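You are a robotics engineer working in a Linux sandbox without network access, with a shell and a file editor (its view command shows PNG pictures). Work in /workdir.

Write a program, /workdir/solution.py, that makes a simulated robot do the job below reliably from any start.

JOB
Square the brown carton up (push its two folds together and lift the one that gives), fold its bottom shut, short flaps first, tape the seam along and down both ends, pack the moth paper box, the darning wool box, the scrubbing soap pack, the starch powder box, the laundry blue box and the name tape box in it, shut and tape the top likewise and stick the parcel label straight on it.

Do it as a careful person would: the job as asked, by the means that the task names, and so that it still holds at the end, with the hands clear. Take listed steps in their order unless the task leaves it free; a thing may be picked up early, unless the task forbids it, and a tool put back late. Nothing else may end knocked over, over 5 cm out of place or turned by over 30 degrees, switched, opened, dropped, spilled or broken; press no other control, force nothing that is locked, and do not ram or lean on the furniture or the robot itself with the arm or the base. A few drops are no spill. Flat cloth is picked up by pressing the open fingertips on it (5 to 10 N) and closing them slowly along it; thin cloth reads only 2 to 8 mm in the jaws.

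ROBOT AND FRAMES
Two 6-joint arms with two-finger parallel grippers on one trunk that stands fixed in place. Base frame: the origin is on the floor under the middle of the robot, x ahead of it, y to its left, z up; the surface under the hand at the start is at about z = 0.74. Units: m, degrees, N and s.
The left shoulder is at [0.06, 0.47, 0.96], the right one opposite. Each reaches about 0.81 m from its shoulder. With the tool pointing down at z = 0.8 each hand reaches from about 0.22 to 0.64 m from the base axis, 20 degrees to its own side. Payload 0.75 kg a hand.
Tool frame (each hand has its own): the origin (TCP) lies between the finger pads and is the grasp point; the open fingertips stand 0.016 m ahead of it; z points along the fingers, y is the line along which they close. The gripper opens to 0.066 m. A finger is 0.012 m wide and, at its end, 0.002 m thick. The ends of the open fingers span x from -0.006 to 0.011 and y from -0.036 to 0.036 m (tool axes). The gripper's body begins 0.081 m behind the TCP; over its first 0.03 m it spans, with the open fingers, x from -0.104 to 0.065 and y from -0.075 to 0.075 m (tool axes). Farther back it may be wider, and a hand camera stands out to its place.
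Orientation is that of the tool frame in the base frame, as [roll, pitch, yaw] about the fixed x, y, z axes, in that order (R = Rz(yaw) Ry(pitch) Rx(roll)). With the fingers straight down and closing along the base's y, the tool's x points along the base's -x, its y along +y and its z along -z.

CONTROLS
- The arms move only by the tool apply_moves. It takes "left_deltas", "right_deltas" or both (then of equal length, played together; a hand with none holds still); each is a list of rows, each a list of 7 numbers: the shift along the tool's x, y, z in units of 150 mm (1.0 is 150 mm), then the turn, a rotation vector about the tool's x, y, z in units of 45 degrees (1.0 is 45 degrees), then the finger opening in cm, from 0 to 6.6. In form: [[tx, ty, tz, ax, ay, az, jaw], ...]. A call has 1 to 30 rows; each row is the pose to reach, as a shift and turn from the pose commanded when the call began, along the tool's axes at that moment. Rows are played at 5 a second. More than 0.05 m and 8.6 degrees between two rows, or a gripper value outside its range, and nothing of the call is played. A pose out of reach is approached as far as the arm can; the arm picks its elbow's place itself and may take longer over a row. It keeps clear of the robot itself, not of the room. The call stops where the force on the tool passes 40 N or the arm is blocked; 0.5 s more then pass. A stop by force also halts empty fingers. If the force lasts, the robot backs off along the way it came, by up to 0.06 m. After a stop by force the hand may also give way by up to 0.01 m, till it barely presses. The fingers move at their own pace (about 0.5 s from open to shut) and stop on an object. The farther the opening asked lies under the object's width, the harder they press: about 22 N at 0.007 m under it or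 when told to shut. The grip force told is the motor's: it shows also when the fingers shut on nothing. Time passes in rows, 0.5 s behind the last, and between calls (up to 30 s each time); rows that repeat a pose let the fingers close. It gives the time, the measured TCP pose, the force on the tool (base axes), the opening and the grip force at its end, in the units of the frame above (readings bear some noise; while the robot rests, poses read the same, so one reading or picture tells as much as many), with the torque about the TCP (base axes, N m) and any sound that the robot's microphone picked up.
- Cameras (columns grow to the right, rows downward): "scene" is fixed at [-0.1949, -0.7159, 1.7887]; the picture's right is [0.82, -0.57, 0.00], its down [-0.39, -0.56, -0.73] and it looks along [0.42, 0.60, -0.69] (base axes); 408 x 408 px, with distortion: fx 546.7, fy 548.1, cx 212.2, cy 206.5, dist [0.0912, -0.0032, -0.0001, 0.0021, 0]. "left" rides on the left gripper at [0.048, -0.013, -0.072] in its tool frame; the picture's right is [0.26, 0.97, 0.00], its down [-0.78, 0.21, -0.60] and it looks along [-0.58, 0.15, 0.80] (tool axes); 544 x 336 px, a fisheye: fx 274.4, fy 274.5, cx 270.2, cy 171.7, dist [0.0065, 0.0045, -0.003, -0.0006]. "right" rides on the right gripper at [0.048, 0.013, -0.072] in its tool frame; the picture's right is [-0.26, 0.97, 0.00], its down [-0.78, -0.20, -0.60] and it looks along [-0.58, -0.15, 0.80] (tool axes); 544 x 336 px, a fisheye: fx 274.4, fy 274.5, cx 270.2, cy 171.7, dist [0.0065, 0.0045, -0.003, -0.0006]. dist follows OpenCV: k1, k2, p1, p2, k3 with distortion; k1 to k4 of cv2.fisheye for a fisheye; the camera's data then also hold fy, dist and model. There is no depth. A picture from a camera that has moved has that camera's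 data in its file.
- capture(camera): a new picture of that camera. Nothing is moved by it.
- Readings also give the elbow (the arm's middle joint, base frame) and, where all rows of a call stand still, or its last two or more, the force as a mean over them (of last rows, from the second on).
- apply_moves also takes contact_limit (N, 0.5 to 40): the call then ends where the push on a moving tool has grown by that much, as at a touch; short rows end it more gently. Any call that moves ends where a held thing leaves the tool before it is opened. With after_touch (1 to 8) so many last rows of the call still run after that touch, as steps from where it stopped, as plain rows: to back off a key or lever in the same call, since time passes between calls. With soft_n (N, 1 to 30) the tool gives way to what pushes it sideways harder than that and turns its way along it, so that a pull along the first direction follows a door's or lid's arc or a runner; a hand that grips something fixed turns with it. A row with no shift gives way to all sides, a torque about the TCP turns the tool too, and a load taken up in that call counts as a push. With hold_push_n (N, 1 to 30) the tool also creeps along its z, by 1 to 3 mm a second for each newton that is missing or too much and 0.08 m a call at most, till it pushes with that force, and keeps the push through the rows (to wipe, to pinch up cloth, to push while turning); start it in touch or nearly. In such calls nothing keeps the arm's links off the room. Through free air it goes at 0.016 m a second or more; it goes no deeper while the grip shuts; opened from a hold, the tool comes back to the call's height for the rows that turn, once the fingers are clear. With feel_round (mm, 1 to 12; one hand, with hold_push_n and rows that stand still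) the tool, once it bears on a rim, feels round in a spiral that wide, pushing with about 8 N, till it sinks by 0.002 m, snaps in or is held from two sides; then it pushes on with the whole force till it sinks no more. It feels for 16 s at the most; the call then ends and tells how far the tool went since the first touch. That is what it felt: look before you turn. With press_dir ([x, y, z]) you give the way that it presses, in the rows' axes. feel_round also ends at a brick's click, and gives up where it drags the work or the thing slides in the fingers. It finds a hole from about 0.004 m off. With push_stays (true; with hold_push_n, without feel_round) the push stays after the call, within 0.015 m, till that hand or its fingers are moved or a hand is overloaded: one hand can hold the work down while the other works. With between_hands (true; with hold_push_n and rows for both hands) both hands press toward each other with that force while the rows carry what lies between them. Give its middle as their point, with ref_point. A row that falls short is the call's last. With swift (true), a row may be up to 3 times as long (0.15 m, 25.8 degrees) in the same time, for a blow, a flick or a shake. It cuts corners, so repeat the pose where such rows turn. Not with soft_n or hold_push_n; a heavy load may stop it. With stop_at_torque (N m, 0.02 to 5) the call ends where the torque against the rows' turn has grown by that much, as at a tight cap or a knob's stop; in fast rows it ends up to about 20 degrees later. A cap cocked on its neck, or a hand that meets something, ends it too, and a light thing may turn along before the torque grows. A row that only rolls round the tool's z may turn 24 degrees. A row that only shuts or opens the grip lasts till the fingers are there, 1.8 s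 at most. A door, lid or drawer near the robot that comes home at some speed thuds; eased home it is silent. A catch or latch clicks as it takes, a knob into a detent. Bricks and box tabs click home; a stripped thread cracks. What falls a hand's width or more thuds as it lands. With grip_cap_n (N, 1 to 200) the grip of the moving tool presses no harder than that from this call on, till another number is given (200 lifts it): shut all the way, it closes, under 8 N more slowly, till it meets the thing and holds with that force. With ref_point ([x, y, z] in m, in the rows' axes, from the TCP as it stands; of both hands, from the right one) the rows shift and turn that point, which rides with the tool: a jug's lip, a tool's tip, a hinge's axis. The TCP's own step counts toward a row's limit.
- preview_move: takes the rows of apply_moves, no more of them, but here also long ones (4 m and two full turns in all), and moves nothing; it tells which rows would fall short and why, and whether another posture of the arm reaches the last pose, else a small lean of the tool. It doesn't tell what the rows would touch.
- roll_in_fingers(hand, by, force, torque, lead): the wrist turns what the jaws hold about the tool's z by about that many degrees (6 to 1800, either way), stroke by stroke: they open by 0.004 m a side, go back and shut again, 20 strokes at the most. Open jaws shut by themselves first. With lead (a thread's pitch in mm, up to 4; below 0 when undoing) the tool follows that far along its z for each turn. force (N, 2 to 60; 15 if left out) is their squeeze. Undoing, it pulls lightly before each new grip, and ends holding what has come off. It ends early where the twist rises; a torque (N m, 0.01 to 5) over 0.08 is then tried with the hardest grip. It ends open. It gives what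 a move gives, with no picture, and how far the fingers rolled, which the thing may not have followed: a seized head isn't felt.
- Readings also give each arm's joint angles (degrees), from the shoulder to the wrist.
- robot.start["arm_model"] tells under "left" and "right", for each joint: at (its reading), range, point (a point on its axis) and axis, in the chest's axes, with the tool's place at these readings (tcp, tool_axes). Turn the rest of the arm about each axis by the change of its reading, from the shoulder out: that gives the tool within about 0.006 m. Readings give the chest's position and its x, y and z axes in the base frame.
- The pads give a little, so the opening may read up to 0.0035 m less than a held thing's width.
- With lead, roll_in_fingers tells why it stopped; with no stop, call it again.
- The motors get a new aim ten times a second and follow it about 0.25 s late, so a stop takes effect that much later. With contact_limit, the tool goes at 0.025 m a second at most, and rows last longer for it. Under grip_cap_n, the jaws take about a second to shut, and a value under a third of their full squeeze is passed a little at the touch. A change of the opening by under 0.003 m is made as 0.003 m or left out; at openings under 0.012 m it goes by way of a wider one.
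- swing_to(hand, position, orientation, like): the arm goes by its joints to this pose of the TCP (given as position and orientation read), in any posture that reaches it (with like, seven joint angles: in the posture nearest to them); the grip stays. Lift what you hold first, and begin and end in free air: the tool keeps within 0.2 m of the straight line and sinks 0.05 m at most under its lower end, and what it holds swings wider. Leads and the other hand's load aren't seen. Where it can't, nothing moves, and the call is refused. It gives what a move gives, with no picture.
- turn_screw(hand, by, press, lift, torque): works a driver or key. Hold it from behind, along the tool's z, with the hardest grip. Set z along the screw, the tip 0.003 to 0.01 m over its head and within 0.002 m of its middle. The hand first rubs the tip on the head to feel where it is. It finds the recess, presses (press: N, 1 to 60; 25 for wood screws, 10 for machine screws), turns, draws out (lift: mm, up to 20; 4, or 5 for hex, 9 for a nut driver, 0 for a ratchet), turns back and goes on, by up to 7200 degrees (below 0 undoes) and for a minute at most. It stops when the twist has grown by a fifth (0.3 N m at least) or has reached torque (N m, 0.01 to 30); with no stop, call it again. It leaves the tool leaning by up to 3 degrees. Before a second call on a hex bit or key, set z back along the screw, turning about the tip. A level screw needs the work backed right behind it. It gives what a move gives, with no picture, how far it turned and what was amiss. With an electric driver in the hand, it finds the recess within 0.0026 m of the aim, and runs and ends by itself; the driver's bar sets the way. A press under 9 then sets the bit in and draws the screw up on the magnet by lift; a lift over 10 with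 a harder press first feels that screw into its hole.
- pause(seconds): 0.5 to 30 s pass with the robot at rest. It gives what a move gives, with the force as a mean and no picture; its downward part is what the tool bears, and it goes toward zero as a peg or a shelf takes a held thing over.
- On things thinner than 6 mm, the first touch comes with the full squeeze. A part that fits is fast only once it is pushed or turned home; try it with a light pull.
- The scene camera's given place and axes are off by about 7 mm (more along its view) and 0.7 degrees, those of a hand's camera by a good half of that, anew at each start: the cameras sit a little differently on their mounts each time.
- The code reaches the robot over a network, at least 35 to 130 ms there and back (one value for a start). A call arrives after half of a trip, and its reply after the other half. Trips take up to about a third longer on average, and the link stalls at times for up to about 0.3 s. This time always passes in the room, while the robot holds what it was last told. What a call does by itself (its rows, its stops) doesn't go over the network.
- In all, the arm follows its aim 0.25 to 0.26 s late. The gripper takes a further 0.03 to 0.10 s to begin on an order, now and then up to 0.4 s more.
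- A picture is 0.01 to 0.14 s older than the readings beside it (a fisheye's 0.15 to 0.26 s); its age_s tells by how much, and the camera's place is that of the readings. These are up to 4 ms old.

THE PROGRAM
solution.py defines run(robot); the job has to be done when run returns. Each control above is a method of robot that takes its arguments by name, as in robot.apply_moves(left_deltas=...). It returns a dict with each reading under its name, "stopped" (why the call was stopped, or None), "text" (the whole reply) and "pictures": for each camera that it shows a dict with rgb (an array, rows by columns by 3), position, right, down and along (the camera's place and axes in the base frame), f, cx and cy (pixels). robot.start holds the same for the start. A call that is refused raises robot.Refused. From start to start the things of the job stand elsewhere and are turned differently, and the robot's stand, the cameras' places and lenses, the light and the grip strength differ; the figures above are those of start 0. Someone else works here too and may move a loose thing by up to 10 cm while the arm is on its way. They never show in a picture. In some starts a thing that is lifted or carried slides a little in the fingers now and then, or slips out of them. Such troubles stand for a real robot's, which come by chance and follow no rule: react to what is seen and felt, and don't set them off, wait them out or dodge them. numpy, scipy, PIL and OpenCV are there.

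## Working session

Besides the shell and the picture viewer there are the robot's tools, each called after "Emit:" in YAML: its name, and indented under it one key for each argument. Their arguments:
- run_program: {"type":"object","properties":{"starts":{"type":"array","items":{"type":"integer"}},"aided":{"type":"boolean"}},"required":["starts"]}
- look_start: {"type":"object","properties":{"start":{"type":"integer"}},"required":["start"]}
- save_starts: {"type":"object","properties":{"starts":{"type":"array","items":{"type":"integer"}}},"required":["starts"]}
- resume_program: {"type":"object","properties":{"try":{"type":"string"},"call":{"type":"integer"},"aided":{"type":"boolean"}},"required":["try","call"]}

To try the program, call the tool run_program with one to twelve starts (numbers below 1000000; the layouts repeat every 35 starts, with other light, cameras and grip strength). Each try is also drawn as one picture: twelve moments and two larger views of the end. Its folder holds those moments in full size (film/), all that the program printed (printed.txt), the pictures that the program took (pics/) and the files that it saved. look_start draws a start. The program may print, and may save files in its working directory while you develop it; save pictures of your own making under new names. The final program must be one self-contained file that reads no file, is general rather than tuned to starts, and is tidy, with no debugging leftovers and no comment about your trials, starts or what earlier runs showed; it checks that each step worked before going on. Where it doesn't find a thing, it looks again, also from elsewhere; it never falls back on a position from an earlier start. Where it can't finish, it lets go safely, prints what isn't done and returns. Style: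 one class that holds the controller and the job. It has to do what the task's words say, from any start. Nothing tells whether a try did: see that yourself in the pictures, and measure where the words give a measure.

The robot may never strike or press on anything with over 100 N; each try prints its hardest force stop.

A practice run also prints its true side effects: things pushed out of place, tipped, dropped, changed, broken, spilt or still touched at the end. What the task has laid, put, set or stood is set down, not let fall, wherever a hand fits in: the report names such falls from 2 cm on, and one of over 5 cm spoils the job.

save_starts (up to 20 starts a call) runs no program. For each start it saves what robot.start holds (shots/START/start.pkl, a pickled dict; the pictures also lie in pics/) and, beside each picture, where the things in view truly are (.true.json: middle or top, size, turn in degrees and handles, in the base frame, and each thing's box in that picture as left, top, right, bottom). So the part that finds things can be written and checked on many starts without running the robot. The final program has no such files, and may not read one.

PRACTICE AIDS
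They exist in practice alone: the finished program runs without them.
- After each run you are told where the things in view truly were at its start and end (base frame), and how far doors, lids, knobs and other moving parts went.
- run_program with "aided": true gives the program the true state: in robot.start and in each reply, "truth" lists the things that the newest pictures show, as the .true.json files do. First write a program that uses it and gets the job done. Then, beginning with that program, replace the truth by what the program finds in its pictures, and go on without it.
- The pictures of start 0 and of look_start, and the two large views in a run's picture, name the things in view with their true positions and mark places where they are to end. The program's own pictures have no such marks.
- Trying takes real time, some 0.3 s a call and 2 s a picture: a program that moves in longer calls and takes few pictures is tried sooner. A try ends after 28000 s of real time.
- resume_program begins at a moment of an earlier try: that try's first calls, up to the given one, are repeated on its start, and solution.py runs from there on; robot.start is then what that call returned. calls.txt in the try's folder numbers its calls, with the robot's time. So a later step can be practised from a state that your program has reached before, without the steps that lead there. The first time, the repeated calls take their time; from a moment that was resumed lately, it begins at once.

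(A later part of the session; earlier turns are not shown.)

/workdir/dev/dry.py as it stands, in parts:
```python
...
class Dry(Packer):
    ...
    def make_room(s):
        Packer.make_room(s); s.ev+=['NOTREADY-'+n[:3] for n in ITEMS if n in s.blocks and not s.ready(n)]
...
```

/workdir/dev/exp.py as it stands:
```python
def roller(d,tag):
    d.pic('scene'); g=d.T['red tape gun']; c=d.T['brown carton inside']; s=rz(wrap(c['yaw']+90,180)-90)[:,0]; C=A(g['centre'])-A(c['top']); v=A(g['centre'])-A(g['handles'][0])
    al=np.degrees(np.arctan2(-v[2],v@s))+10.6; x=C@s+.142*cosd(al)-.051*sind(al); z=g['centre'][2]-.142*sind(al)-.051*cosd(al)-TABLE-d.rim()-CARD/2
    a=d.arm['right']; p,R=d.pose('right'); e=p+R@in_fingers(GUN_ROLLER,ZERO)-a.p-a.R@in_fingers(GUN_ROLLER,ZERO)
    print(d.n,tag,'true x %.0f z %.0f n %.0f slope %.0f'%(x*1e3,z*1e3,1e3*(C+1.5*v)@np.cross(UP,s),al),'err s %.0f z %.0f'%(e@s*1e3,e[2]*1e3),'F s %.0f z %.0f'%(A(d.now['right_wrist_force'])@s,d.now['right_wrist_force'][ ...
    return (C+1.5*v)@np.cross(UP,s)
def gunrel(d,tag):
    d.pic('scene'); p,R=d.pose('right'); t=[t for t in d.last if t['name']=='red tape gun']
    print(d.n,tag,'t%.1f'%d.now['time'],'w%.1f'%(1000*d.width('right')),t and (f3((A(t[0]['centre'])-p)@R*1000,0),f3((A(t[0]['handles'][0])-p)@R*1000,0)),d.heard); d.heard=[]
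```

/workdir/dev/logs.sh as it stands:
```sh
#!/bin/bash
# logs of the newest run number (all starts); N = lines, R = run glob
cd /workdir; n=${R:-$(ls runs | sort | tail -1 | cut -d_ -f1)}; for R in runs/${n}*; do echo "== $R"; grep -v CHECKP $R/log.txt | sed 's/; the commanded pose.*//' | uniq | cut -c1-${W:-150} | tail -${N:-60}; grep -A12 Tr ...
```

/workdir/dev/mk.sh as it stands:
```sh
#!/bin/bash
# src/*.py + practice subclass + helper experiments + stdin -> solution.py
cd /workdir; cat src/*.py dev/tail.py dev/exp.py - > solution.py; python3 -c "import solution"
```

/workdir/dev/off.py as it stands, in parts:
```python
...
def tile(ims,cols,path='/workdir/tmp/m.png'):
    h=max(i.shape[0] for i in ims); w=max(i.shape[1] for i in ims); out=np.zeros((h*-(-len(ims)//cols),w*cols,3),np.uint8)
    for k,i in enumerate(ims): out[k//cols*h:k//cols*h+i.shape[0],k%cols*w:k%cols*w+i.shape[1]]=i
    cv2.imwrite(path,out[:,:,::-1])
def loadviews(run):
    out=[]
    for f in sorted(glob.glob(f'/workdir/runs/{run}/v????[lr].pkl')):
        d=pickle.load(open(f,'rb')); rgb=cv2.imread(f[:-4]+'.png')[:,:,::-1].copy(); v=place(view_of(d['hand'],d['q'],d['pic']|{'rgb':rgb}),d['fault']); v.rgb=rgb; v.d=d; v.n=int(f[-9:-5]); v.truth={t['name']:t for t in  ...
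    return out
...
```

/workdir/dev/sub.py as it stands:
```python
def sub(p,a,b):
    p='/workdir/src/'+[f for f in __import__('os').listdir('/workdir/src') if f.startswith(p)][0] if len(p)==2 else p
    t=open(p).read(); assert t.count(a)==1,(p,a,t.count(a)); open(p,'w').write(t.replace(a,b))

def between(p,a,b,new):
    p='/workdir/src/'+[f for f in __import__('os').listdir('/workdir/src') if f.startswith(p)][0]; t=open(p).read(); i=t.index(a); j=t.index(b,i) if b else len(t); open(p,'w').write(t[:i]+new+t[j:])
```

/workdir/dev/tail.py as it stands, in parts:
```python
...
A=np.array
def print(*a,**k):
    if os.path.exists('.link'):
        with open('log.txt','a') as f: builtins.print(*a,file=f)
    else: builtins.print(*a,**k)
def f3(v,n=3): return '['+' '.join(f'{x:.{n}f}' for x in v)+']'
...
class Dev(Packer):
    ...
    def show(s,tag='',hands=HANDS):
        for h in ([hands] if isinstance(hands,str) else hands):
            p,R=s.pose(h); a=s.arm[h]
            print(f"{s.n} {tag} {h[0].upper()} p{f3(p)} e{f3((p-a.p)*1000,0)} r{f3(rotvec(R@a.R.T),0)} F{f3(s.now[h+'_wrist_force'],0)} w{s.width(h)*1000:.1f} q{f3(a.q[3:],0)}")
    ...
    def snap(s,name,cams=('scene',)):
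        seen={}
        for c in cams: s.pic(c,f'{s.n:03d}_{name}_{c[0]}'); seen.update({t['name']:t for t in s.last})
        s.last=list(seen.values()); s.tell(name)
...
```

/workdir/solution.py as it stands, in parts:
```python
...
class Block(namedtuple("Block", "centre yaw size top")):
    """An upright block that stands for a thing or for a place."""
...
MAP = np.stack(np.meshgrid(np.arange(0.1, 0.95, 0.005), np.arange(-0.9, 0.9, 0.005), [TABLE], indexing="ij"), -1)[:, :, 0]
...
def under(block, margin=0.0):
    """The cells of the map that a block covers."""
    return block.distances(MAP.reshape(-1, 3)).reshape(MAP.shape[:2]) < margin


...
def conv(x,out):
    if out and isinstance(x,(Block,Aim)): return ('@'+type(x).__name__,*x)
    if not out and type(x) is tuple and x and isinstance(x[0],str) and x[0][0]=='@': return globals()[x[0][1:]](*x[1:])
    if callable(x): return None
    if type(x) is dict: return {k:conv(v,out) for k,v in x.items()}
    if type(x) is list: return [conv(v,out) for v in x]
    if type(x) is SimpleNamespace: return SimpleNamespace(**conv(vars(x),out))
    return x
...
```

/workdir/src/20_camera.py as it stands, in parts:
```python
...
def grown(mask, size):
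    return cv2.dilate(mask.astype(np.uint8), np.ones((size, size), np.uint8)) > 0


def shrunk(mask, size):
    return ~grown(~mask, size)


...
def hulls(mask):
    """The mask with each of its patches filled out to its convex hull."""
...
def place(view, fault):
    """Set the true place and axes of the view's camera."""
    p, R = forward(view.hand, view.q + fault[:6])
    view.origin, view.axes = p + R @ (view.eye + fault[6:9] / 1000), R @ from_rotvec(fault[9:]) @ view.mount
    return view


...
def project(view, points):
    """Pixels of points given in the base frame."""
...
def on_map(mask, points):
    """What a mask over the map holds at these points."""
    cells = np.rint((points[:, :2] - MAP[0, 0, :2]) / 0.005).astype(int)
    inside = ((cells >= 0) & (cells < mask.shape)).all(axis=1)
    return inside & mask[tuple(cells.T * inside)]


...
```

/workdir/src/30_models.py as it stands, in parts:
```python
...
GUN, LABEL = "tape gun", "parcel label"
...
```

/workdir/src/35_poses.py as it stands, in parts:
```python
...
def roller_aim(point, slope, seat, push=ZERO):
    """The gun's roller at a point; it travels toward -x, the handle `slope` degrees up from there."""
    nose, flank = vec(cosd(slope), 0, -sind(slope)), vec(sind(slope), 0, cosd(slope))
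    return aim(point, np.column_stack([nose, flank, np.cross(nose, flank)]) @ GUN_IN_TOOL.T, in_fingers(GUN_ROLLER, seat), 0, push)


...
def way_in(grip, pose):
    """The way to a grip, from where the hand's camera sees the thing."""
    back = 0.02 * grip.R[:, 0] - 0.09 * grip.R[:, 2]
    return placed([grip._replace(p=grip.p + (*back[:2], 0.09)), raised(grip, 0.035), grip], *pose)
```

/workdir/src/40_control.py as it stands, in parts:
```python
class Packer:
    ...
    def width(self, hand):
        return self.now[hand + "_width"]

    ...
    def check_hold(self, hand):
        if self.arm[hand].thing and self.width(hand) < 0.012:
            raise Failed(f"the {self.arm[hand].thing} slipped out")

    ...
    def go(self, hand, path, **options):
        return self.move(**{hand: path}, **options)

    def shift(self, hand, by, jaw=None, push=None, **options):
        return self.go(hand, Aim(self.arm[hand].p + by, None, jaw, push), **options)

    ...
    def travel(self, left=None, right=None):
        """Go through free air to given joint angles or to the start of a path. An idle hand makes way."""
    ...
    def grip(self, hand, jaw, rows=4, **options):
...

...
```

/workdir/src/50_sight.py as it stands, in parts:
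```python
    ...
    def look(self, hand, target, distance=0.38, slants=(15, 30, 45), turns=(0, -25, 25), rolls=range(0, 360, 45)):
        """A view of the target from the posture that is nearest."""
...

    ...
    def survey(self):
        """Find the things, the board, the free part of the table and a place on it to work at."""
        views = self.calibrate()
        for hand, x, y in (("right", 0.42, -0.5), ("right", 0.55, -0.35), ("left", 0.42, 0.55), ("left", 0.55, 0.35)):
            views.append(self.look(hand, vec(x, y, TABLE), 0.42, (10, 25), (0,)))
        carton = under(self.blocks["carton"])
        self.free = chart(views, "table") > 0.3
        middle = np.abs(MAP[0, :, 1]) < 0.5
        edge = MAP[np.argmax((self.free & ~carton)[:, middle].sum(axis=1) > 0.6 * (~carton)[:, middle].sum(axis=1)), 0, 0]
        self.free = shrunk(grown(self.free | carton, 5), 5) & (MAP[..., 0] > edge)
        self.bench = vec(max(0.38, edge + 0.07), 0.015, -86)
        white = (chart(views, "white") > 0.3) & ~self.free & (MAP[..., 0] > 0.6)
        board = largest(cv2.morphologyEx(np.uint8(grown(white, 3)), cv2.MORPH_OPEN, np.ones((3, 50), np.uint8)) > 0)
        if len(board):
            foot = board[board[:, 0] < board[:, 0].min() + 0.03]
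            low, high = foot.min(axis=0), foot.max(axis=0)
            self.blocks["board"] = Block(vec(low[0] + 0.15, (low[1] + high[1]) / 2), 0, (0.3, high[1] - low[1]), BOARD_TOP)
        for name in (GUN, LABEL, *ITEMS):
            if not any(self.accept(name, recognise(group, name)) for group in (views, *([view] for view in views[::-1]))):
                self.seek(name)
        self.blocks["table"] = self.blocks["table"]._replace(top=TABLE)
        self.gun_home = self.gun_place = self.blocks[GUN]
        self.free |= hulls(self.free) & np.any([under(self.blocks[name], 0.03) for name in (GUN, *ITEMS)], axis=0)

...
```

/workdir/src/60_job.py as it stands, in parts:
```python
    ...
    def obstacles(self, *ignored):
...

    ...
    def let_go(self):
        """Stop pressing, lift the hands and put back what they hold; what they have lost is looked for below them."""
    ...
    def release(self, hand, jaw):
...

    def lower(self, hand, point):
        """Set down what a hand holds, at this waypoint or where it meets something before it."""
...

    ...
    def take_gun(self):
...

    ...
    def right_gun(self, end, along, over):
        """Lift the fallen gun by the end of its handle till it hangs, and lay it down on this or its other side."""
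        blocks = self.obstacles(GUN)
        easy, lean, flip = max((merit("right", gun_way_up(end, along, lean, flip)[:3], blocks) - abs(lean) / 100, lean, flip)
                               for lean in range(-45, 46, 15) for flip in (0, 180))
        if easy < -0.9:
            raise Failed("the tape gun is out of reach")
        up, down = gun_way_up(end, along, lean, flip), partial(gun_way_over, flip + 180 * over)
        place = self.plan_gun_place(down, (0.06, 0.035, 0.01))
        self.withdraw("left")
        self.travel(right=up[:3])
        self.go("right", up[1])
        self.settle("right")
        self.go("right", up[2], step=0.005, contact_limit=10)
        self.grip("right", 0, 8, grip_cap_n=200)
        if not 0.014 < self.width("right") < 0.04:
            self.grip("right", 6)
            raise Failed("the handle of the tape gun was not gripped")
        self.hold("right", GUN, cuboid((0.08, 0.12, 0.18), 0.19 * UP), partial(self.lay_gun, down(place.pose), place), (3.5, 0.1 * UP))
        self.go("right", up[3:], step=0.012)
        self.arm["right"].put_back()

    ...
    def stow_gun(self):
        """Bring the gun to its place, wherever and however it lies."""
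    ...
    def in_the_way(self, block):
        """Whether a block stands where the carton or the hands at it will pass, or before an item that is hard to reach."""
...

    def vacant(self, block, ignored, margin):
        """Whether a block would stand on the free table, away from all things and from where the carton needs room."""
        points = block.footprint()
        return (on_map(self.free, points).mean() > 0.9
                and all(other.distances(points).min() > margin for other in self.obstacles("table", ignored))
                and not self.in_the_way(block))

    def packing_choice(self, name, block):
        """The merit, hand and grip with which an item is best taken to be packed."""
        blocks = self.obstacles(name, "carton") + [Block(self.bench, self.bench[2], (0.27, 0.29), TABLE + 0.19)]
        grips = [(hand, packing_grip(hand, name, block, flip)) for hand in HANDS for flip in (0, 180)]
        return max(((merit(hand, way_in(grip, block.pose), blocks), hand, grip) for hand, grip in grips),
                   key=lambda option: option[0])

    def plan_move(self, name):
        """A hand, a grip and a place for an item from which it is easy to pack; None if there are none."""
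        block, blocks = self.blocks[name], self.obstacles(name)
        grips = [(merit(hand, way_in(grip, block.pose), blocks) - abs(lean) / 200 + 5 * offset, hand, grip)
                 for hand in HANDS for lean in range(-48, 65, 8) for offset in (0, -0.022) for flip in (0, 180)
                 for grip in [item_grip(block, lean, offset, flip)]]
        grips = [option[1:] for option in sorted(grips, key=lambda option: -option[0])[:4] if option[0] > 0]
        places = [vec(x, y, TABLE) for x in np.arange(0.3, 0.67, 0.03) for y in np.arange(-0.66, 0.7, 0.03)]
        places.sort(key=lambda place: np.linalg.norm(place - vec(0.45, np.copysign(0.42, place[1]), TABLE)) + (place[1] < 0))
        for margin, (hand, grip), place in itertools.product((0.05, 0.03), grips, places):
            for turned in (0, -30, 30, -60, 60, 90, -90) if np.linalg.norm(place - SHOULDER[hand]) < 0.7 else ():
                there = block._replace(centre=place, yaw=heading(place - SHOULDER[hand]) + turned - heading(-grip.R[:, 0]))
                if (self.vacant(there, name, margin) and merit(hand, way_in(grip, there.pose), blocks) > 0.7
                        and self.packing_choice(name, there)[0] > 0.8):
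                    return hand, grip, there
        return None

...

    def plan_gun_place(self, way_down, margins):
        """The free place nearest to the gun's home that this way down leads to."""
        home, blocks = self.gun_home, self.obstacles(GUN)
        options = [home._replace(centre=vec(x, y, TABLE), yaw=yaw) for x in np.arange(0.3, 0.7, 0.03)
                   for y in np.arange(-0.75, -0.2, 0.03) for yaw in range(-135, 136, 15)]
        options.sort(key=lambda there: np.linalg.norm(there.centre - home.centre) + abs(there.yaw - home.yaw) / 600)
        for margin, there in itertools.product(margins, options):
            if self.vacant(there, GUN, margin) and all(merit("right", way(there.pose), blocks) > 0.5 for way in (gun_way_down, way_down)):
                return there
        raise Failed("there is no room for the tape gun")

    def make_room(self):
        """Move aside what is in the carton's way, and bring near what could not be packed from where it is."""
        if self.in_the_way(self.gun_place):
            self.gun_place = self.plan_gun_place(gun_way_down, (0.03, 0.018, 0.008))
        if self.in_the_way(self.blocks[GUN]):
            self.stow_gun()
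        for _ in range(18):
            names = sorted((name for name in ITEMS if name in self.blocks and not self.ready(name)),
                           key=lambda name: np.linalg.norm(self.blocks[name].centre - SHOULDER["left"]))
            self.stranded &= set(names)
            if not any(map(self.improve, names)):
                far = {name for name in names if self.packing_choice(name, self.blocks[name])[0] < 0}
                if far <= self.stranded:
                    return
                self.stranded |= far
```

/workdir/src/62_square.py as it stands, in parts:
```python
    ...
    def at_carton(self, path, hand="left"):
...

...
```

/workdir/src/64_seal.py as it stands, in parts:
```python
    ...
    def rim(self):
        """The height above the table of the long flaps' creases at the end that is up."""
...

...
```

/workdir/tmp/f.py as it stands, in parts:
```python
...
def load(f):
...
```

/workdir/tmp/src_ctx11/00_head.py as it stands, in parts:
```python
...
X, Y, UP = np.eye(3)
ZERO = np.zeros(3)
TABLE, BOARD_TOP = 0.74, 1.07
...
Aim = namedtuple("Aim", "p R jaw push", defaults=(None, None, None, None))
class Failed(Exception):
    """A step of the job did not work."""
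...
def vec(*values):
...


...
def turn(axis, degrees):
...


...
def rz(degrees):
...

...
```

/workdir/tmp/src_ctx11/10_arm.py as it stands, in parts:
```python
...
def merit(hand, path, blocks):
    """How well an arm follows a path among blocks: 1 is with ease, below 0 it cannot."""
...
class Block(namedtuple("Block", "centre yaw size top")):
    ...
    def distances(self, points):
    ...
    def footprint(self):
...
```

```bash
cd /workdir; grep -n "class Block" -A32 src/10_arm.py; python3 - <<'E'
import json
g=json.load(open('dev/guns.json')); print(g if len(str(g))<1500 else str(g)[:1500])
E
```

```text
145:class Block(namedtuple("Block", "centre yaw size top")):
146-    """An upright block that stands for a thing or for a place."""
147-
148-    @property
149-    def pose(self):
150-        return self.centre[0], self.centre[1], self.yaw
151-
152-    def distances(self, points):
153-        cos, sin = cosd(self.yaw), sind(self.yaw)
154-        flat = np.abs((points[:, :2] - self.centre[:2]) @ ((cos, -sin), (sin, cos))) - np.divide(self.size, 2)
155-        outside = np.column_stack([flat, points[:, 2] - self.top])
156-        return np.linalg.norm(np.maximum(outside, 0), axis=1) + np.minimum(outside.max(axis=1), 0)
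157-
158-    def footprint(self):
159-        along, across = np.meshgrid(*(np.linspace(-size / 2, size / 2, 2 + int(size / 0.025)) for size in self.size))
160-        return np.column_stack([along.ravel(), across.ravel(), 0 * along.ravel()]) @ rz(self.yaw).T + (*self.centre[:2], 0)
161-
162-    def gap(self, other):
163-        return other.distances(self.footprint()).min()
{'0': {'centre': [0.47, -0.156], 'yaw': -6}, '1': {'centre': [0.47, -0.324], 'yaw': 8}, '2': {'centre': [0.534, -0.232], 'yaw': -8}, '3': {'centre': [0.462, -0.192], 'yaw': 8}, '4': {'centre': [0.466, -0.344], 'yaw': 8}, '5': {'centre': [0.602, -0.32], 'yaw': 2}, '6': {'centre': [0.418, -0.24], 'yaw': 24}, '7': {'centre': [0.442, -0.344], 'yaw': -6}, '9': {'centre': [0.426, -0.36], 'yaw': 0}, '10': {'centre': [0.454, -0.284], 'yaw': 10}, '11': {'centre': [0.466, -0.244], 'yaw': -10}, '12': {'centre': [0.574, -0.216], 'yaw': -4}, '13': {'centre': [0.498, -0.364], 'yaw': -6}, '14': {'centre': [0.394, -0.348], 'yaw': 6}, '16': {'centre': [0.582, -0.304], 'yaw': -6}, '17': {'centre': [0.534, -0.344], 'yaw': 6}, '18': {'centre': [0.562, -0.3], 'yaw': 2}, '19': {'centre': [0.426, -0.196], 'yaw': 20}, '20': {'centre': [0.446, -0.36], 'yaw': 0}, '21': {'centre': [0.434, -0.356], 'yaw': 0}, '22': {'centre': [0.51, -0.26], 'yaw': -2}, '23': {'centre': [0.51, -0.288], 'yaw': 2}, '24': {'centre': [0.486, -0.156], 'yaw': 4}, '25': {'centre': [0.458, -0.3], 'yaw': 2}, '26': {'centre': [0.486, -0.24], 'yaw': 6}, '27': {'centre': [0.458, -0.244], 'yaw': 4}, '28': {'centre': [0.514, -0.296], 'yaw': 4}, '29': {'centre': [0.546, -0.244], 'yaw': -16}, '30': {'centre': [0.482, -0.292], 'yaw': 4}, '31': {'centre': [0.458, -0.188], 'yaw': 14}, '33': {'centre': [0.594, -0.296], 'yaw': -2}}
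```

```bash
cd /workdir; sed -n '/^def body/,$p' src/10_arm.py; cat dev/sub.py
```

```text
def body(hand, q, jaw, held=NOTHING):
    """Points on the underside of the forearm (the first six), on the hand and on what it holds."""
    p, R, elbow, wrist, _ = links(hand, q)
    finger = FINGER + (0, jaw / 200, 0)
    return np.vstack([elbow + np.arange(6)[:, None] * (wrist - elbow) / 5 - 0.035 * UP,
                      p + np.vstack([finger, finger * (1, -1, 1), PALM, held]) @ R.T])


def clearances(hand, points, blocks):
    """How far an arm's points stay from its own shoulder and from each block."""
    return np.array([np.linalg.norm(points[6:] - SHOULDER[hand], axis=1).min() - 0.11,
                     *(block.distances(points).min() for block in blocks)])


def merit(hand, path, blocks):
    """How well an arm follows a path among blocks: 1 is with ease, below 0 it cannot."""
    if max(stretch(hand, point.p, point.R) for point in path) > REACH:
        return -1
    least, q = posture(hand, path)
    for point in path if least > 0 else []:
        q = nearest(hand, q, point.p, point.R)
        least = min(least, clearances(hand, body(hand, q, point.jaw or 0), blocks).min() / 0.008)
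    return least


def sweep(change):
    """A measure of how far a change of the joints moves the hand."""
    return np.abs(change * JOINT_SWEEP).max(axis=-1)


class Block(namedtuple("Block", "centre yaw size top")):
    """An upright block that stands for a thing or for a place."""

    @property
    def pose(self):
        return self.centre[0], self.centre[1], self.yaw

    def distances(self, points):
        cos, sin = cosd(self.yaw), sind(self.yaw)
        flat = np.abs((points[:, :2] - self.centre[:2]) @ ((cos, -sin), (sin, cos))) - np.divide(self.size, 2)
        outside = np.column_stack([flat, points[:, 2] - self.top])
        return np.linalg.norm(np.maximum(outside, 0), axis=1) + np.minimum(outside.max(axis=1), 0)

    def footprint(self):
        along, across = np.meshgrid(*(np.linspace(-size / 2, size / 2, 2 + int(size / 0.025)) for size in self.size))
        return np.column_stack([along.ravel(), across.ravel(), 0 * along.ravel()]) @ rz(self.yaw).T + (*self.centre[:2], 0)

    def gap(self, other):
        return other.distances(self.footprint()).min()
def sub(p,a,b):
    p='/workdir/src/'+[f for f in __import__('os').listdir('/workdir/src') if f.startswith(p)][0] if len(p)==2 else p
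    t=open(p).read(); assert t.count(a)==1,(p,a,t.count(a)); open(p,'w').write(t.replace(a,b))

def between(p,a,b,new):
    p='/workdir/src/'+[f for f in __import__('os').listdir('/workdir/src') if f.startswith(p)][0]; t=open(p).read(); i=t.index(a); j=t.index(b,i) if b else len(t); open(p,'w').write(t[:i]+new+t[j:])
```

```bash
cd /workdir; python3 - <<'E'
exec(open('dev/sub.py').read())
sub('60','''    def plan_gun_place(self, way_down, margins):
        """The free place nearest to the gun's home that this way down leads to."""
        home, blocks = self.gun_home, self.obstacles(GUN)
''','''    def plan_gun_place(self, way_down, margins):
        """The free place nearest to the gun's home that this way down leads to, with room beside it."""
        home, blocks, top = self.gun_home, self.obstacles(GUN), hulls(self.free)
''')
sub('60','''            if self.vacant(there, GUN, margin) and all(merit("right", way(there.pose), blocks) > 0.5 for way in (gun_way_down, way_down)):
                return there
''','''            wide = there._replace(size=np.add(there.size, (0, 2 * margin)))
            if (on_map(top, wide.footprint()).all() and self.vacant(wide, GUN, 0.003) and self.vacant(there, GUN, min(margin, 0.03))
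                    and all(merit("right", way(there.pose), blocks) > 0.5 for way in (gun_way_down, way_down))):
                return there
''')
sub('60','(0.06, 0.035, 0.01))','(0.1, 0.07, 0.04, 0.01))')
E
cat dev/dry.py | head -60; cat dev/steps.txt
```

```text
"""kinematic dry run on the true layouts"""
exec(open('/workdir/dev/off.py').read())
import inspect,time
EDGE=[.23,.26,.26,.25,.23,.27,.24,.23,.26,.26,.27,.2,.27,.23,.22,.26,.27,.32,.27,.2,.23,.23,.27,.28,.3,.26,.28,.25,.25,.31,.27,.25,.28,.29,.25]
MID=[.18,-.05,.07,.09,-.09,.01,.04,-.05,.07,-.07,-.04,.05,.09,-.07,-.07,0,0,-.07,.03,.09,-.07,-.02,.02,0,.15,0,.05,0,-.03,.02,.04,.13,.12,.03,-.1]
class Dry(Packer):
    def __init__(s,n):
        class Rb: start=start(n)
        Packer.__init__(s,Rb); T=things(n); s.w={}; s.rows=0; s.ev=[]; s.wd=0.066
        if 'brown carton' in T: t=T['brown carton']; c=A(t['centre'])+0.085*rz(t['yaw'])[:,0]
        else: t=T['brown carton inside']; c=A(t['top'])+0.085*rz(t['yaw'])[:,0]+0.045*rz(t['yaw'])[:,1]
        s.expect(pose=vec(*c[:2],t['yaw'])); S=rz(t['yaw'])[:,0]
        s.blocks['table']=s.blocks['table']._replace(top=TABLE); s.bench=vec(0.38,0.015,-86)
        for k,(col,size) in ITEMS.items(): s.blocks[k]=Block(vec(*T[k]['centre'][:2],TABLE),T[k]['yaw'],size[:2],TABLE+size[2])
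        s.free=(MAP[...,0]>EDGE[n])&(np.abs(MAP[...,1]-MID[n])<.71); l=T[LABEL]; s.accept(LABEL,Block(vec(*l['centre'][:2],TABLE),wrap(l['yaw']+90,180),LABEL_SIZE,TABLE+.075))
        g=T.get('red tape gun') or GUNS.get(n) or dict(centre=[min(.58,c[0]+.1+.2*S[0]),min(-.21,c[1]-.3)],yaw=0); s.blocks[GUN]=Block(vec(*g['centre'][:2],TABLE),g['yaw'],GUN_SIZE[:2],TABLE+.058)
        bx=max(0.7,*(T[k]['centre'][0]+.06 for k in ITEMS if abs(T[k]['centre'][1]-c[1])<.25),0); s.blocks['board']=Block(vec(bx+.15,c[1]),0,(.3,.42),BOARD_TOP)
        s.free=(MAP[...,0]>EDGE[n])&(np.abs(MAP[...,1]-MID[n])<.71); s.bench[0]=max(.38,EDGE[n]+.07)
        s.live=True; s.gun_home=s.gun_place=s.blocks[GUN]
    live=False
    now=property(lambda s: dict(s._now,right_wrist_force=[0,0,9]),lambda s,v: setattr(s,'_now',v))
    def joints(s,h): return s.arm[h].q if s.live else Packer.joints(s,h)
    def width(s,h): return s.wd
    def where(s): return '/'.join([f.function for f in inspect.stack()[2:12] if f.function not in('move','go','shift','play','<module>','run','where','warn','touch','grip','<lambda>','note')][:2][::-1])
    def warn(s,kind,val):
        k=s.where()+':'+kind; s.w[k]=min(s.w.get(k,9e9),val)
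    def call(s,name,**kw): return dict(stopped=None,text='')
    def move(s,left=None,right=None,**kw):
        for h,p in zip(HANDS,(left,right)):
            for a in ([] if p is None else [p] if isinstance(p,Aim) else p):
                if a.p is not None and a.R is not None and stretch(h,a.p,a.R)>0.597: s.warn(h[0]+'reach',-round(stretch(h,a.p,a.R)*1000))
        return Packer.move(s,left,right,**kw)
    def play(s,tracks,**kw):
        f=s.where()
        for rows in zip(*tracks.values()):
            s.rows+=1
            for h,(q,jaw,push) in zip(tracks,rows):
                a=s.arm[h]
                if np.abs(q-a.q).max()>25: s.warn(h[0]+'jump',-round(np.abs(q-a.q).max()))
                if margin(q)<2: s.warn(h[0]+'lim%d'%(1+np.argmin(np.minimum(q-JOINT_MIN,JOINT_MAX-q))),round(margin(q)))
                a.q,a.jaw,a.push=q,jaw,push; a.p,a.R=forward(h,q)
            for h in tracks:
                for k,v in zip(['other','self',*s.blocks],s.room(h,s.arm[h].q)):
                    if k=='other': v+=0.025
                    if v<0 and not(k=='table' and 'gun' in f and 'travel' not in f) and not(k=='carton' and 'travel' not in f) and not(k==s.target and 'travel' not in f) and not(k=='table' and v>-.012) and not (k==s.target and len(s.arm[h].held)): s.warn(h[0]+'-'+k[:6],round(v*1000))
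    target=None
    def settle(s,*h,**k): pass
    def touch(s,h,by,limit=5): s.shift(h,by*0.5); return True
    def span(s): return 0.4 if s.arm['right'].p[2]>0.775 else 0.42
    def capture(s,h): return None
    def see_carton(s,walls=(),attitudes=()):
        for h in HANDS: s.look(h,vec(*s.carton.pose[:2],(TABLE+s.blocks['carton'].top)/2),0.4,(25,40))
    def take(s,name,hand,grip,width,force):
        s.target=name; s.wd=width; Packer.take(s,name,hand,grip,width,force); s.ev.append(name[:3]+hand[0].upper())
    def rake(s,name,*a): s.target=name; s.ev.append('RAKE-%s-%s-l%d-h%d-%d'%(name[:3],a[0][0],a[2],a[3],a[4]*1000)); Packer.rake(s,name,*a)
    def twist_flat(s): s.ev.append('TWIST'); Packer.twist_flat(s)
    def make_room(s):
        Packer.make_room(s); s.ev+=['NOTREADY-'+n[:3] for n in ITEMS if n in s.blocks and not s.ready(n)]
    ends=(0,0)
    def taped(s,h):
make_room,square,turn_to(INVERTED),fold_flaps,tape,make_room,turn_to(UPRIGHT),pack,fold_flaps,tape,stick_label,return_gun
```

```bash
cd /workdir; dev/mk.sh <<'E'
def trial(robot):
    class D(Dev):
        def lay_gun(s,path,place):
            print('place',f3(place.pose),'w',s.width('right'))
            s.travel(right=path)
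            s.look('left',place.centre+0.05*UP+0.1*Y,0.45,(60,70),(0,-20,20))
            def sn(t): s.snap(t,('left',)); s.show(t,'right')
            sn('high')
            s.go('right',path[1:4],step=.012); sn('mid')
            s.go('right',path[4:-1],step=.012); sn('low')
            s.check_hold('right')
            R = turn(rz(place.yaw) @ X, 45 * (s.width("right") > 0.026)) @ path[-1].R
            s.go("right", Aim(R=R)); sn('rolled')
            s.lower("right", path[-1]._replace(R=R)); sn('lowered')
            s.release("right", 6); sn('released')
            s.blocks[GUN] = place
            s.shift("right", -0.1 * R[:, 2], step=0.015); sn('away')
    d=D(robot,'082_start5/c186'); d.n=186; d.LIMIT=450
    for x,z,sl in ((.2,.1,100),(.2,0,80)):
        d.take_gun()
        p=d.at_carton([roller_aim(vec(x,0,d.rim()+z),sl,ZERO)]); d.travel(right=p); d.grip('right',6,8); d.grip('right',0)
        d.let_go(); d.snap('dropped'); print(d.T['red tape gun'])
        d.stow_gun(); d.snap('stowed'); print(d.n,d.T['red tape gun'],f3(d.gun_place.pose))
E
```

```text
(no output)
```

Emit:
resume_program:
  try: "082_start5"
  call: 186
  aided: true

```text
start 5: the program ran to its end; ended at 569 s after 35 calls; force stops 0; side effects: post gun is still touched; picture: runs/097_start5/film.png
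truly, at the start (base frame, m): brown carton middle [0.403, 0.074, 0.742], turned -79.0 degrees; moth paper box middle [0.477, 0.498, 0.752], turned 127.0 degrees; brown carton inside top [0.359, 0.066, 0.828], turned -79.0 degrees; darning wool box middle [0.687, 0.393, 0.755], turned 31.0 degrees; scrubbing soap pack middle [0.443, 0.347, 0.757], turned 75.0 degrees; starch powder box middle [0.604, 0.106, 0.759], turned -163.0 degrees; laundry blue box middle [0.366, 0.48, 0.755], turned -98.0 degrees; name tape box middle [0.585, 0.244, 0.753], turned 147.0 degrees; parcel label middle [0.446, -0.499, 0.815], turned -71.0 degrees; brown carton front bottom flap middle [0.311, 0.057, 0.742], turned to 0.0 degrees (shut 90.0, open 0.0); brown carton left bottom flap middle [0.308, 0.092, 0.749], turned to 0.0 degrees (shut 90.0, open 0.0); brown carton back bottom flap middle [0.342, -0.11, 0.752], turned to 0.0 degrees (shut 90.0, open 0.0); brown carton left wall middle [0.396, 0.109, 0.749], turned to 2.0 degrees (shut 90.0, open 0.0); brown carton back wall middle [0.434, -0.093, 0.752], turned to 178.0 degrees (shut 90.0, open 0.0); brown carton left top flap middle [0.485, 0.125, 0.749], turned to 0.0 degrees (shut 90.0, open 0.0); brown carton front top flap middle [0.495, 0.092, 0.742], turned to 0.0 degrees (shut 90.0, open 0.0)
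truly, at the end (base frame, m): brown carton middle [0.283, 0.028, 0.876], turned -83.0 degrees; moth paper box middle [0.477, 0.498, 0.752], turned 127.0 degrees; brown carton inside top [0.369, 0.038, 0.921], turned -83.0 degrees; darning wool box middle [0.687, 0.393, 0.755], turned 31.0 degrees; scrubbing soap pack middle [0.443, 0.347, 0.757], turned 75.0 degrees; starch powder box middle [0.324, 0.331, 0.759], turned -115.0 degrees; laundry blue box middle [0.366, 0.48, 0.755], turned -98.0 degrees; name tape box middle [0.585, 0.244, 0.753], turned 147.0 degrees; parcel label middle [0.446, -0.499, 0.815], turned -71.0 degrees; red tape gun middle [0.687, -0.667, 0.95], turned 3.0 degrees; brown carton left wall middle [0.355, 0.156, 0.876], turned to 87.7 degrees (shut 90.0, open 0.0); label feeder middle [0.47, -0.491, 0.777], turned -71.0 degrees; brown carton left bottom flap middle [0.359, 0.113, 0.922], turned to 91.5 degrees (shut 90.0, open 0.0)
truly, parts that move: brown carton front bottom flap turns from 90 (shut) to 0 (open) degrees: 0 at the start, 0 to 53.3 on the way, 53.2 at the end; brown carton left bottom flap turns from 90 (shut) to 0 (open) degrees: 0 at the start, 0 to 91.5 on the way, 91.5 at the end; brown carton back bottom flap turns from 90 (shut) to 0 (open) degrees: 0 at the start, 0 to 53.3 on the way, 53.3 at the end; brown carton left wall turns from 90 (shut) to 0 (open) degrees: 2 at the start, 2 to 87.7 on the way, 87.7 at the end; brown carton back wall turns from 90 (shut) to 0 (open) degrees: 178 at the start, 92.3 to 178 on the way, 92.3 at the end; brown carton left top flap turns from 90 (shut) to 0 (open) degrees: 0 at the start, 0 to 0 on the way, 0 at the end; brown carton front top flap turns from 90 (shut) to 0 (open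) degrees: 0 at the start, 0 to 0 on the way, 0 at the end; brown carton right bottom flap turns from 90 (shut) to 0 (open) degrees: 90.5 at the start, 90.5 to 90.5 on the way, 90.5 at the end
```

```bash
cd /workdir; dev/logs.sh
```

```text
== runs/097_start5
  see 189 tape gun ok [0.572 -0.630] 15 err [-6 -6] -0 
  >> 199 heard: thud
   T dropped C[0.283 0.017 0.876] yaw-84.0 tilt90 G[0.406 -0.300 0.804] yaw93.0 tilt90 h[[0.41, -0.393, 0.824]] babo=53 frbo=53 in[0.369 0.026 0.921] 
{'name': 'red tape gun', 'centre': [0.406, -0.3, 0.804], 'size': [0.307, 0.125, 0.058], 'yaw': 93.0, 'tilt': 90, 'foot_top_z': [0.736, 0.871], 'handle
  see 203 tape gun NONE
  see 209 tape gun NONE
  handle 209 [0.408 -0.390 0.829] 90 ([[0.41, -0.393, 0.824]], 93.0, 90)
place [0.480 -0.660 0.000] w 0.0336
Mishap: the left camera has no view of [ 0.48 -0.56  0.79].
--- let_go call 218 t=565
place [0.480 -0.660 0.000] w 0.0336
Mishap: the left camera has no view of [ 0.48 -0.56  0.79].
place [0.480 -0.660 0.000] w 0.0336
Mishap: the left camera has no view of [ 0.48 -0.56  0.79].
place [0.480 -0.660 0.000] w 0.0336
CRASH : trial(robot)
  File "solution.py", line 2203, in trial
    d.stow_gun(); d.snap('stowed'); print(d.n,d.T['red tape gun'],f3(d.gun_place.pose))
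  File "solution.py", line 1354, in stow_gun
    self.attempt(self.right_gun, *handle, True)
  File "solution.py", line 1214, in attempt
    self.insist(self.let_go)
  File "solution.py", line 2142, in insist
    print(f"--- {step.__name__} call {s.n} t={s.now['time']:.0f}"); r=Packer.insist(s,step,*a,**dict(k,tries=s.TRIES))
  File "solution.py", line 1219, in insist
    step(*arguments)
  File "solution.py", line 1234, in let_go
    arm.put_back()
  File "solution.py", line 2186, in lay_gun
    s.look('left',place.centre+0.05*UP+0.1*Y,0.45,(60,70),(0,-20,20))
  File "solution.py", line 1049, in look
    raise Failed(f"the {hand} camera has no view of {np.round(target, 2)}")
<run_path>.Failed: the left camera has no view of [ 0.48 -0.56  0.79]
```

```bash
cd /workdir; cat dev/off.py | head -50; python3 - <<'E'
exec(open('dev/off.py').read())
import pickle
from solution import conv
import solution as S
st=S.conv(pickle.load(open('runs/082_start5/c186.state','rb')),False)
free=st['free']; top=hulls(free)
ys=MAP[0,:,1]; xs=MAP[:,0,0]
for x in (.3,.4,.5,.6,.7,.8):
    i=np.argmin(abs(xs-x)); print(x, ys[top[i]].min().round(3) if top[i].any() else None, ys[top[i]].max().round(3) if top[i].any() else None)
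img=np.zeros(free.shape+(3,),np.uint8); img[top]=(60,60,60); img[free]=(60,140,60)
for n,b in st['blocks'].items():
    if n in('table','stand'): continue
    img[under(S.Block(*b))]=(200,100,100) if n!='carton' else (50,120,200)
cv2.imwrite('tmp/m.png',cv2.resize(img[::-1,::-1],None,fx=2.5,fy=2.5,interpolation=cv2.INTER_NEAREST))
E
```

```text
"""offline access to the program's pieces"""
import glob,json,pickle,sys
exec(''.join(open(f).read() for f in sorted(glob.glob('/workdir/src/*.py'))+['/workdir/dev/tail.py','/workdir/dev/exp.py']))
def start(n): return pickle.load(open(f'/workdir/shots/{n}/start.pkl','rb'))
def things(n):
    T={}
    for c in ('scene','left','right'):
        for t in json.load(open(f'/workdir/shots/{n}/pics/000_{c}.true.json'))['things']: T[t['name']]=t
    return T
def tile(ims,cols,path='/workdir/tmp/m.png'):
    h=max(i.shape[0] for i in ims); w=max(i.shape[1] for i in ims); out=np.zeros((h*-(-len(ims)//cols),w*cols,3),np.uint8)
    for k,i in enumerate(ims): out[k//cols*h:k//cols*h+i.shape[0],k%cols*w:k%cols*w+i.shape[1]]=i
    cv2.imwrite(path,out[:,:,::-1])
def loadviews(run):
    out=[]
    for f in sorted(glob.glob(f'/workdir/runs/{run}/v????[lr].pkl')):
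        d=pickle.load(open(f,'rb')); rgb=cv2.imread(f[:-4]+'.png')[:,:,::-1].copy(); v=place(view_of(d['hand'],d['q'],d['pic']|{'rgb':rgb}),d['fault']); v.rgb=rgb; v.d=d; v.n=int(f[-9:-5]); v.truth={t['name']:t for t in d['truth']}; out.append(v)
    return out
def draw(v,solids,colour=None,label=''):
    im=v.rgb.copy(); yy,xx=np.indices(im.shape[:2])
    if colour:
        for p in project(v,v.origin+patches(v,colour).border@v.axes.T).round().astype(int): im[min(p[1],335),min(p[0],543)]=(255,0,255)
    if len(solids):
        m=(beyond(v,solids,rays(v,np.stack([xx,yy],-1)))<0).reshape(im.shape[:2]); im[m&~shrunk(m,3)]=(0,255,255)
    cv2.putText(im,f'{v.n} {label}',(5,330),0,0.5,(255,255,0),1); return im

def topview(V,res=0.003,z=TABLE):
    X,Y=np.meshgrid(np.arange(0.98,0.1,-res),np.arange(0.85,-0.85,-res),indexing='ij'); P=np.stack([X,Y,np.full_like(X,z)],-1); st=[]
    for v in V:
        px=project(v,P).astype(np.float32); im=cv2.remap(v.rgb,px[...,0],px[...,1],cv2.INTER_LINEAR).astype(np.float32); im[~shows(v,'table',P)[1]]=np.nan; st.append(im)
    import warnings; warnings.simplefilter('ignore'); return np.nan_to_num(np.nanmedian(st,0)).astype(np.uint8)
0.3 -0.75 0.72
0.4 -0.755 0.72
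0.5 -0.76 0.72
0.6 -0.76 0.725
0.7 -0.765 0.725
0.8 -0.77 0.725
```

View /workdir/tmp/m.png

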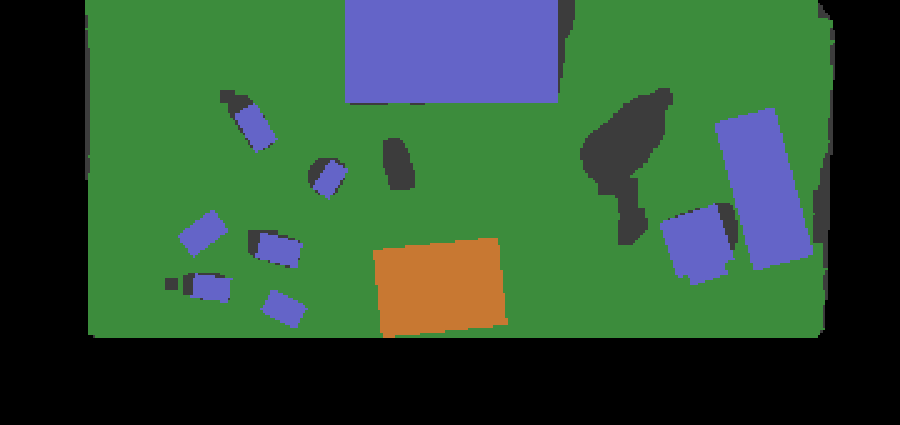

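```bash
cd /workdir; python3 - <<'E'
exec(open('dev/off.py').read())
V=loadviews('096_start5')
V=[v for v in V if v.n in (189,223,265,267,269,271)]
ims=[]
for v in V:
    im=v.rgb.copy()
    for y,c in ((-.70,(255,255,0)),(-.75,(255,0,255))):
        for p in project(v,A([[x,y,TABLE] for x in np.arange(.25,.9,.01)])).round().astype(int):
            if 0<=p[0]<544 and 0<=p[1]<336: cv2.circle(im,tuple(map(int,p)),1,c,-1)
    cv2.putText(im,str(v.n),(5,330),0,.5,(255,255,0),1); ims.append(im)
tile(ims,3)
E
```

```text
(no output)
```

View /workdir/tmp/m.png

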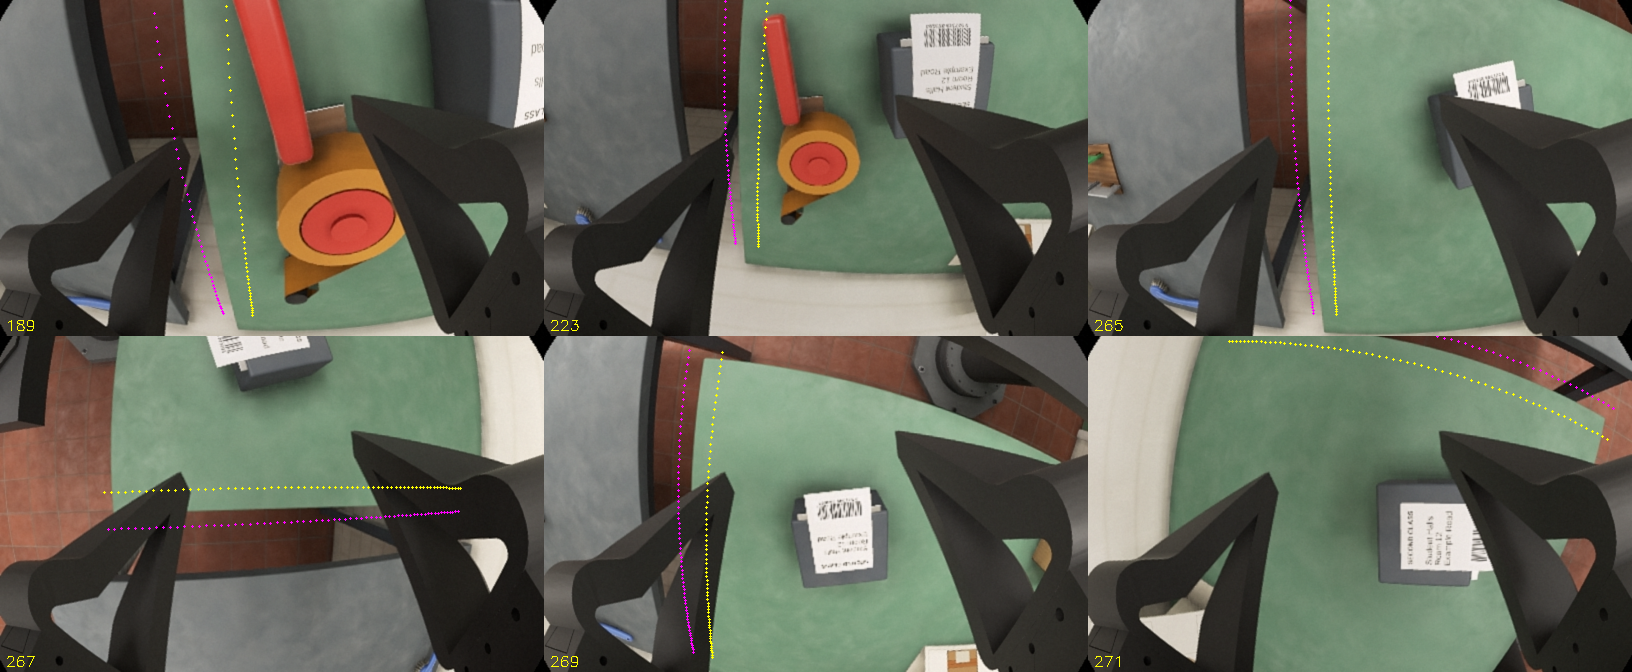

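```bash
cd /workdir; python3 - <<'E'
exec(open('dev/sub.py').read())
between('60','    def plan_gun_place(','    def make_room(','''    def plan_gun_place(self, way_down=gun_way_down):
        """A place that this way down leads to: near the gun's home, but away from other things and the table's edges."""
        home, blocks = self.gun_home, self.obstacles(GUN)
        inland = 0.005 * cv2.distanceTransform(np.uint8(hulls(self.free)), cv2.DIST_L2, 3)
        options = []
        for x, y, yaw in itertools.product(np.arange(0.3, 0.72, 0.03), np.arange(-0.75, 0, 0.03), range(-135, 136, 15)):
            there = home._replace(centre=vec(x, y, TABLE), yaw=yaw)
            gap = self.elbow_room(there, GUN)
            if gap > 0.008:
                options.append((np.linalg.norm(there.centre - home.centre) + abs(yaw - home.yaw) / 600 - 10 * min(0.03, gap)
                                - 4 * min(0.12, on_map(inland, there.footprint()).min()), there))
        for _, there in sorted(options, key=lambda option: option[0]):
            if (way_down is not gun_way_down or not self.in_the_way(there)) and all(
                    merit("right", way(there.pose), blocks) > 0.5 for way in {gun_way_down, way_down}):
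                return there
        raise Failed("there is no room for the tape gun")

''')
between('60','    def vacant(','    def packing_choice(','''    def elbow_room(self, block, ignored):
        """How far a block stands from all things; 0 if it is not on the free table."""
        points = block.footprint()
        if on_map(self.free, points).mean() < 0.9:
            return 0
        return min(other.distances(points).min() for other in self.obstacles("table", ignored))

''')
sub('60','''                if (self.vacant(there, name, margin) and merit(hand, way_in(grip, there.pose), blocks) > 0.7
                        and self.packing_choice(name, there)[0] > 0.8):''','''                if (self.elbow_room(there, name) > margin and not self.in_the_way(there)
                        and merit(hand, way_in(grip, there.pose), blocks) > 0.7 and self.packing_choice(name, there)[0] > 0.8):''')
sub('60','self.plan_gun_place(gun_way_down, (0.03, 0.018, 0.008))','self.plan_gun_place()')
sub('60','self.plan_gun_place(down, (0.1, 0.07, 0.04, 0.01))','self.plan_gun_place(down)')
sub('20','return inside & mask[tuple(cells.T * inside)]','return inside * mask[tuple(cells.T * inside)]')
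sub('50','''        self.free = shrunk(grown(self.free | carton, 5), 5) & (MAP[..., 0] > edge)
''','''        self.free = shrunk(grown(self.free | carton, 5), 5) & (MAP[..., 0] > edge)
        self.free &= cv2.erode(np.uint8(hulls(self.free)), np.ones((1, 13), np.uint8)) > 0
''')
E
grep -n "vacant" src/*.py dev/*.py; sed -n '60,100p' dev/dry.py
```

```text
    def taped(s,h):
        if s.upper_flaps()[LONG_FLAPS].min()<75: s.ends=(0,0); return False
        s.look(h, set_down([vec(0.08, 0, s.rim())], *(s.carton.pose+(0,0,180*(h=='left'))))[0], 0.3, (45, 55), (SIDE[h]*10,)); return s.ends[h=='right']
    def tape_end(s): Packer.tape_end(s); s.ends=(s.ends[0],1)
    def spin(s): Packer.spin(s); s.ends=s.ends[::-1]
    def see_seat(s): p,R=s.pose('right'); s.look("left", p + R @ in_fingers(ZERO, ZERO), 0.33, (45, 60), (12,)); return ZERO
    heard=property(lambda s:['rip'],lambda s,v:None)
    def attempt(s,step,*a): step(*a); return True
    laid=False
    done=()
    def contains(s,v,name): return name in s.done
    def put_in(s,name): Packer.put_in(s,name); s.done+=(name,)
    def see_label(s,held): s.look("left", vec(*s.label_place()[:2], TABLE + SHUT_HEIGHT + 0.06 * held), 0.28, (20, 35)); s.laid|=held; return ZERO if s.laid else None
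    def plan_label(s): r=Packer.plan_label(s); s.ev.append('L%d/%d/%d'%r); s.target=LABEL; return r
def recognise(views,name,expected=None): return expected
GUNS={int(k):v for k,v in json.load(open('/workdir/dev/guns.json')).items()}|{8:dict(centre=[.44,-.24],yaw=2),5:dict(centre=[.593,-.318],yaw=-2),19:dict(centre=[.438,-.21],yaw=15),34:dict(centre=[.474,-.397],yaw=4),12:dict(centre=[.57,-.205],yaw=-5)}
if __name__=='__main__':
    steps=sys.argv[1].split(',')
    for n in map(int,sys.argv[2:]) if len(sys.argv)>2 else range(35):
        d=Dry(n); t=time.time(); d.travel(ASIDE,ASIDE); d.w={}
        try:
            for st in steps: eval("d."+st.replace(";",",")+("" if "(" in st else "()"))
        except Failed as e: d.ev.append('FAILED '+str(e))
        print(n,'%.0fs'%(time.time()-t),*d.ev,*[f'{k}={v}' for k,v in d.w.items()])
```

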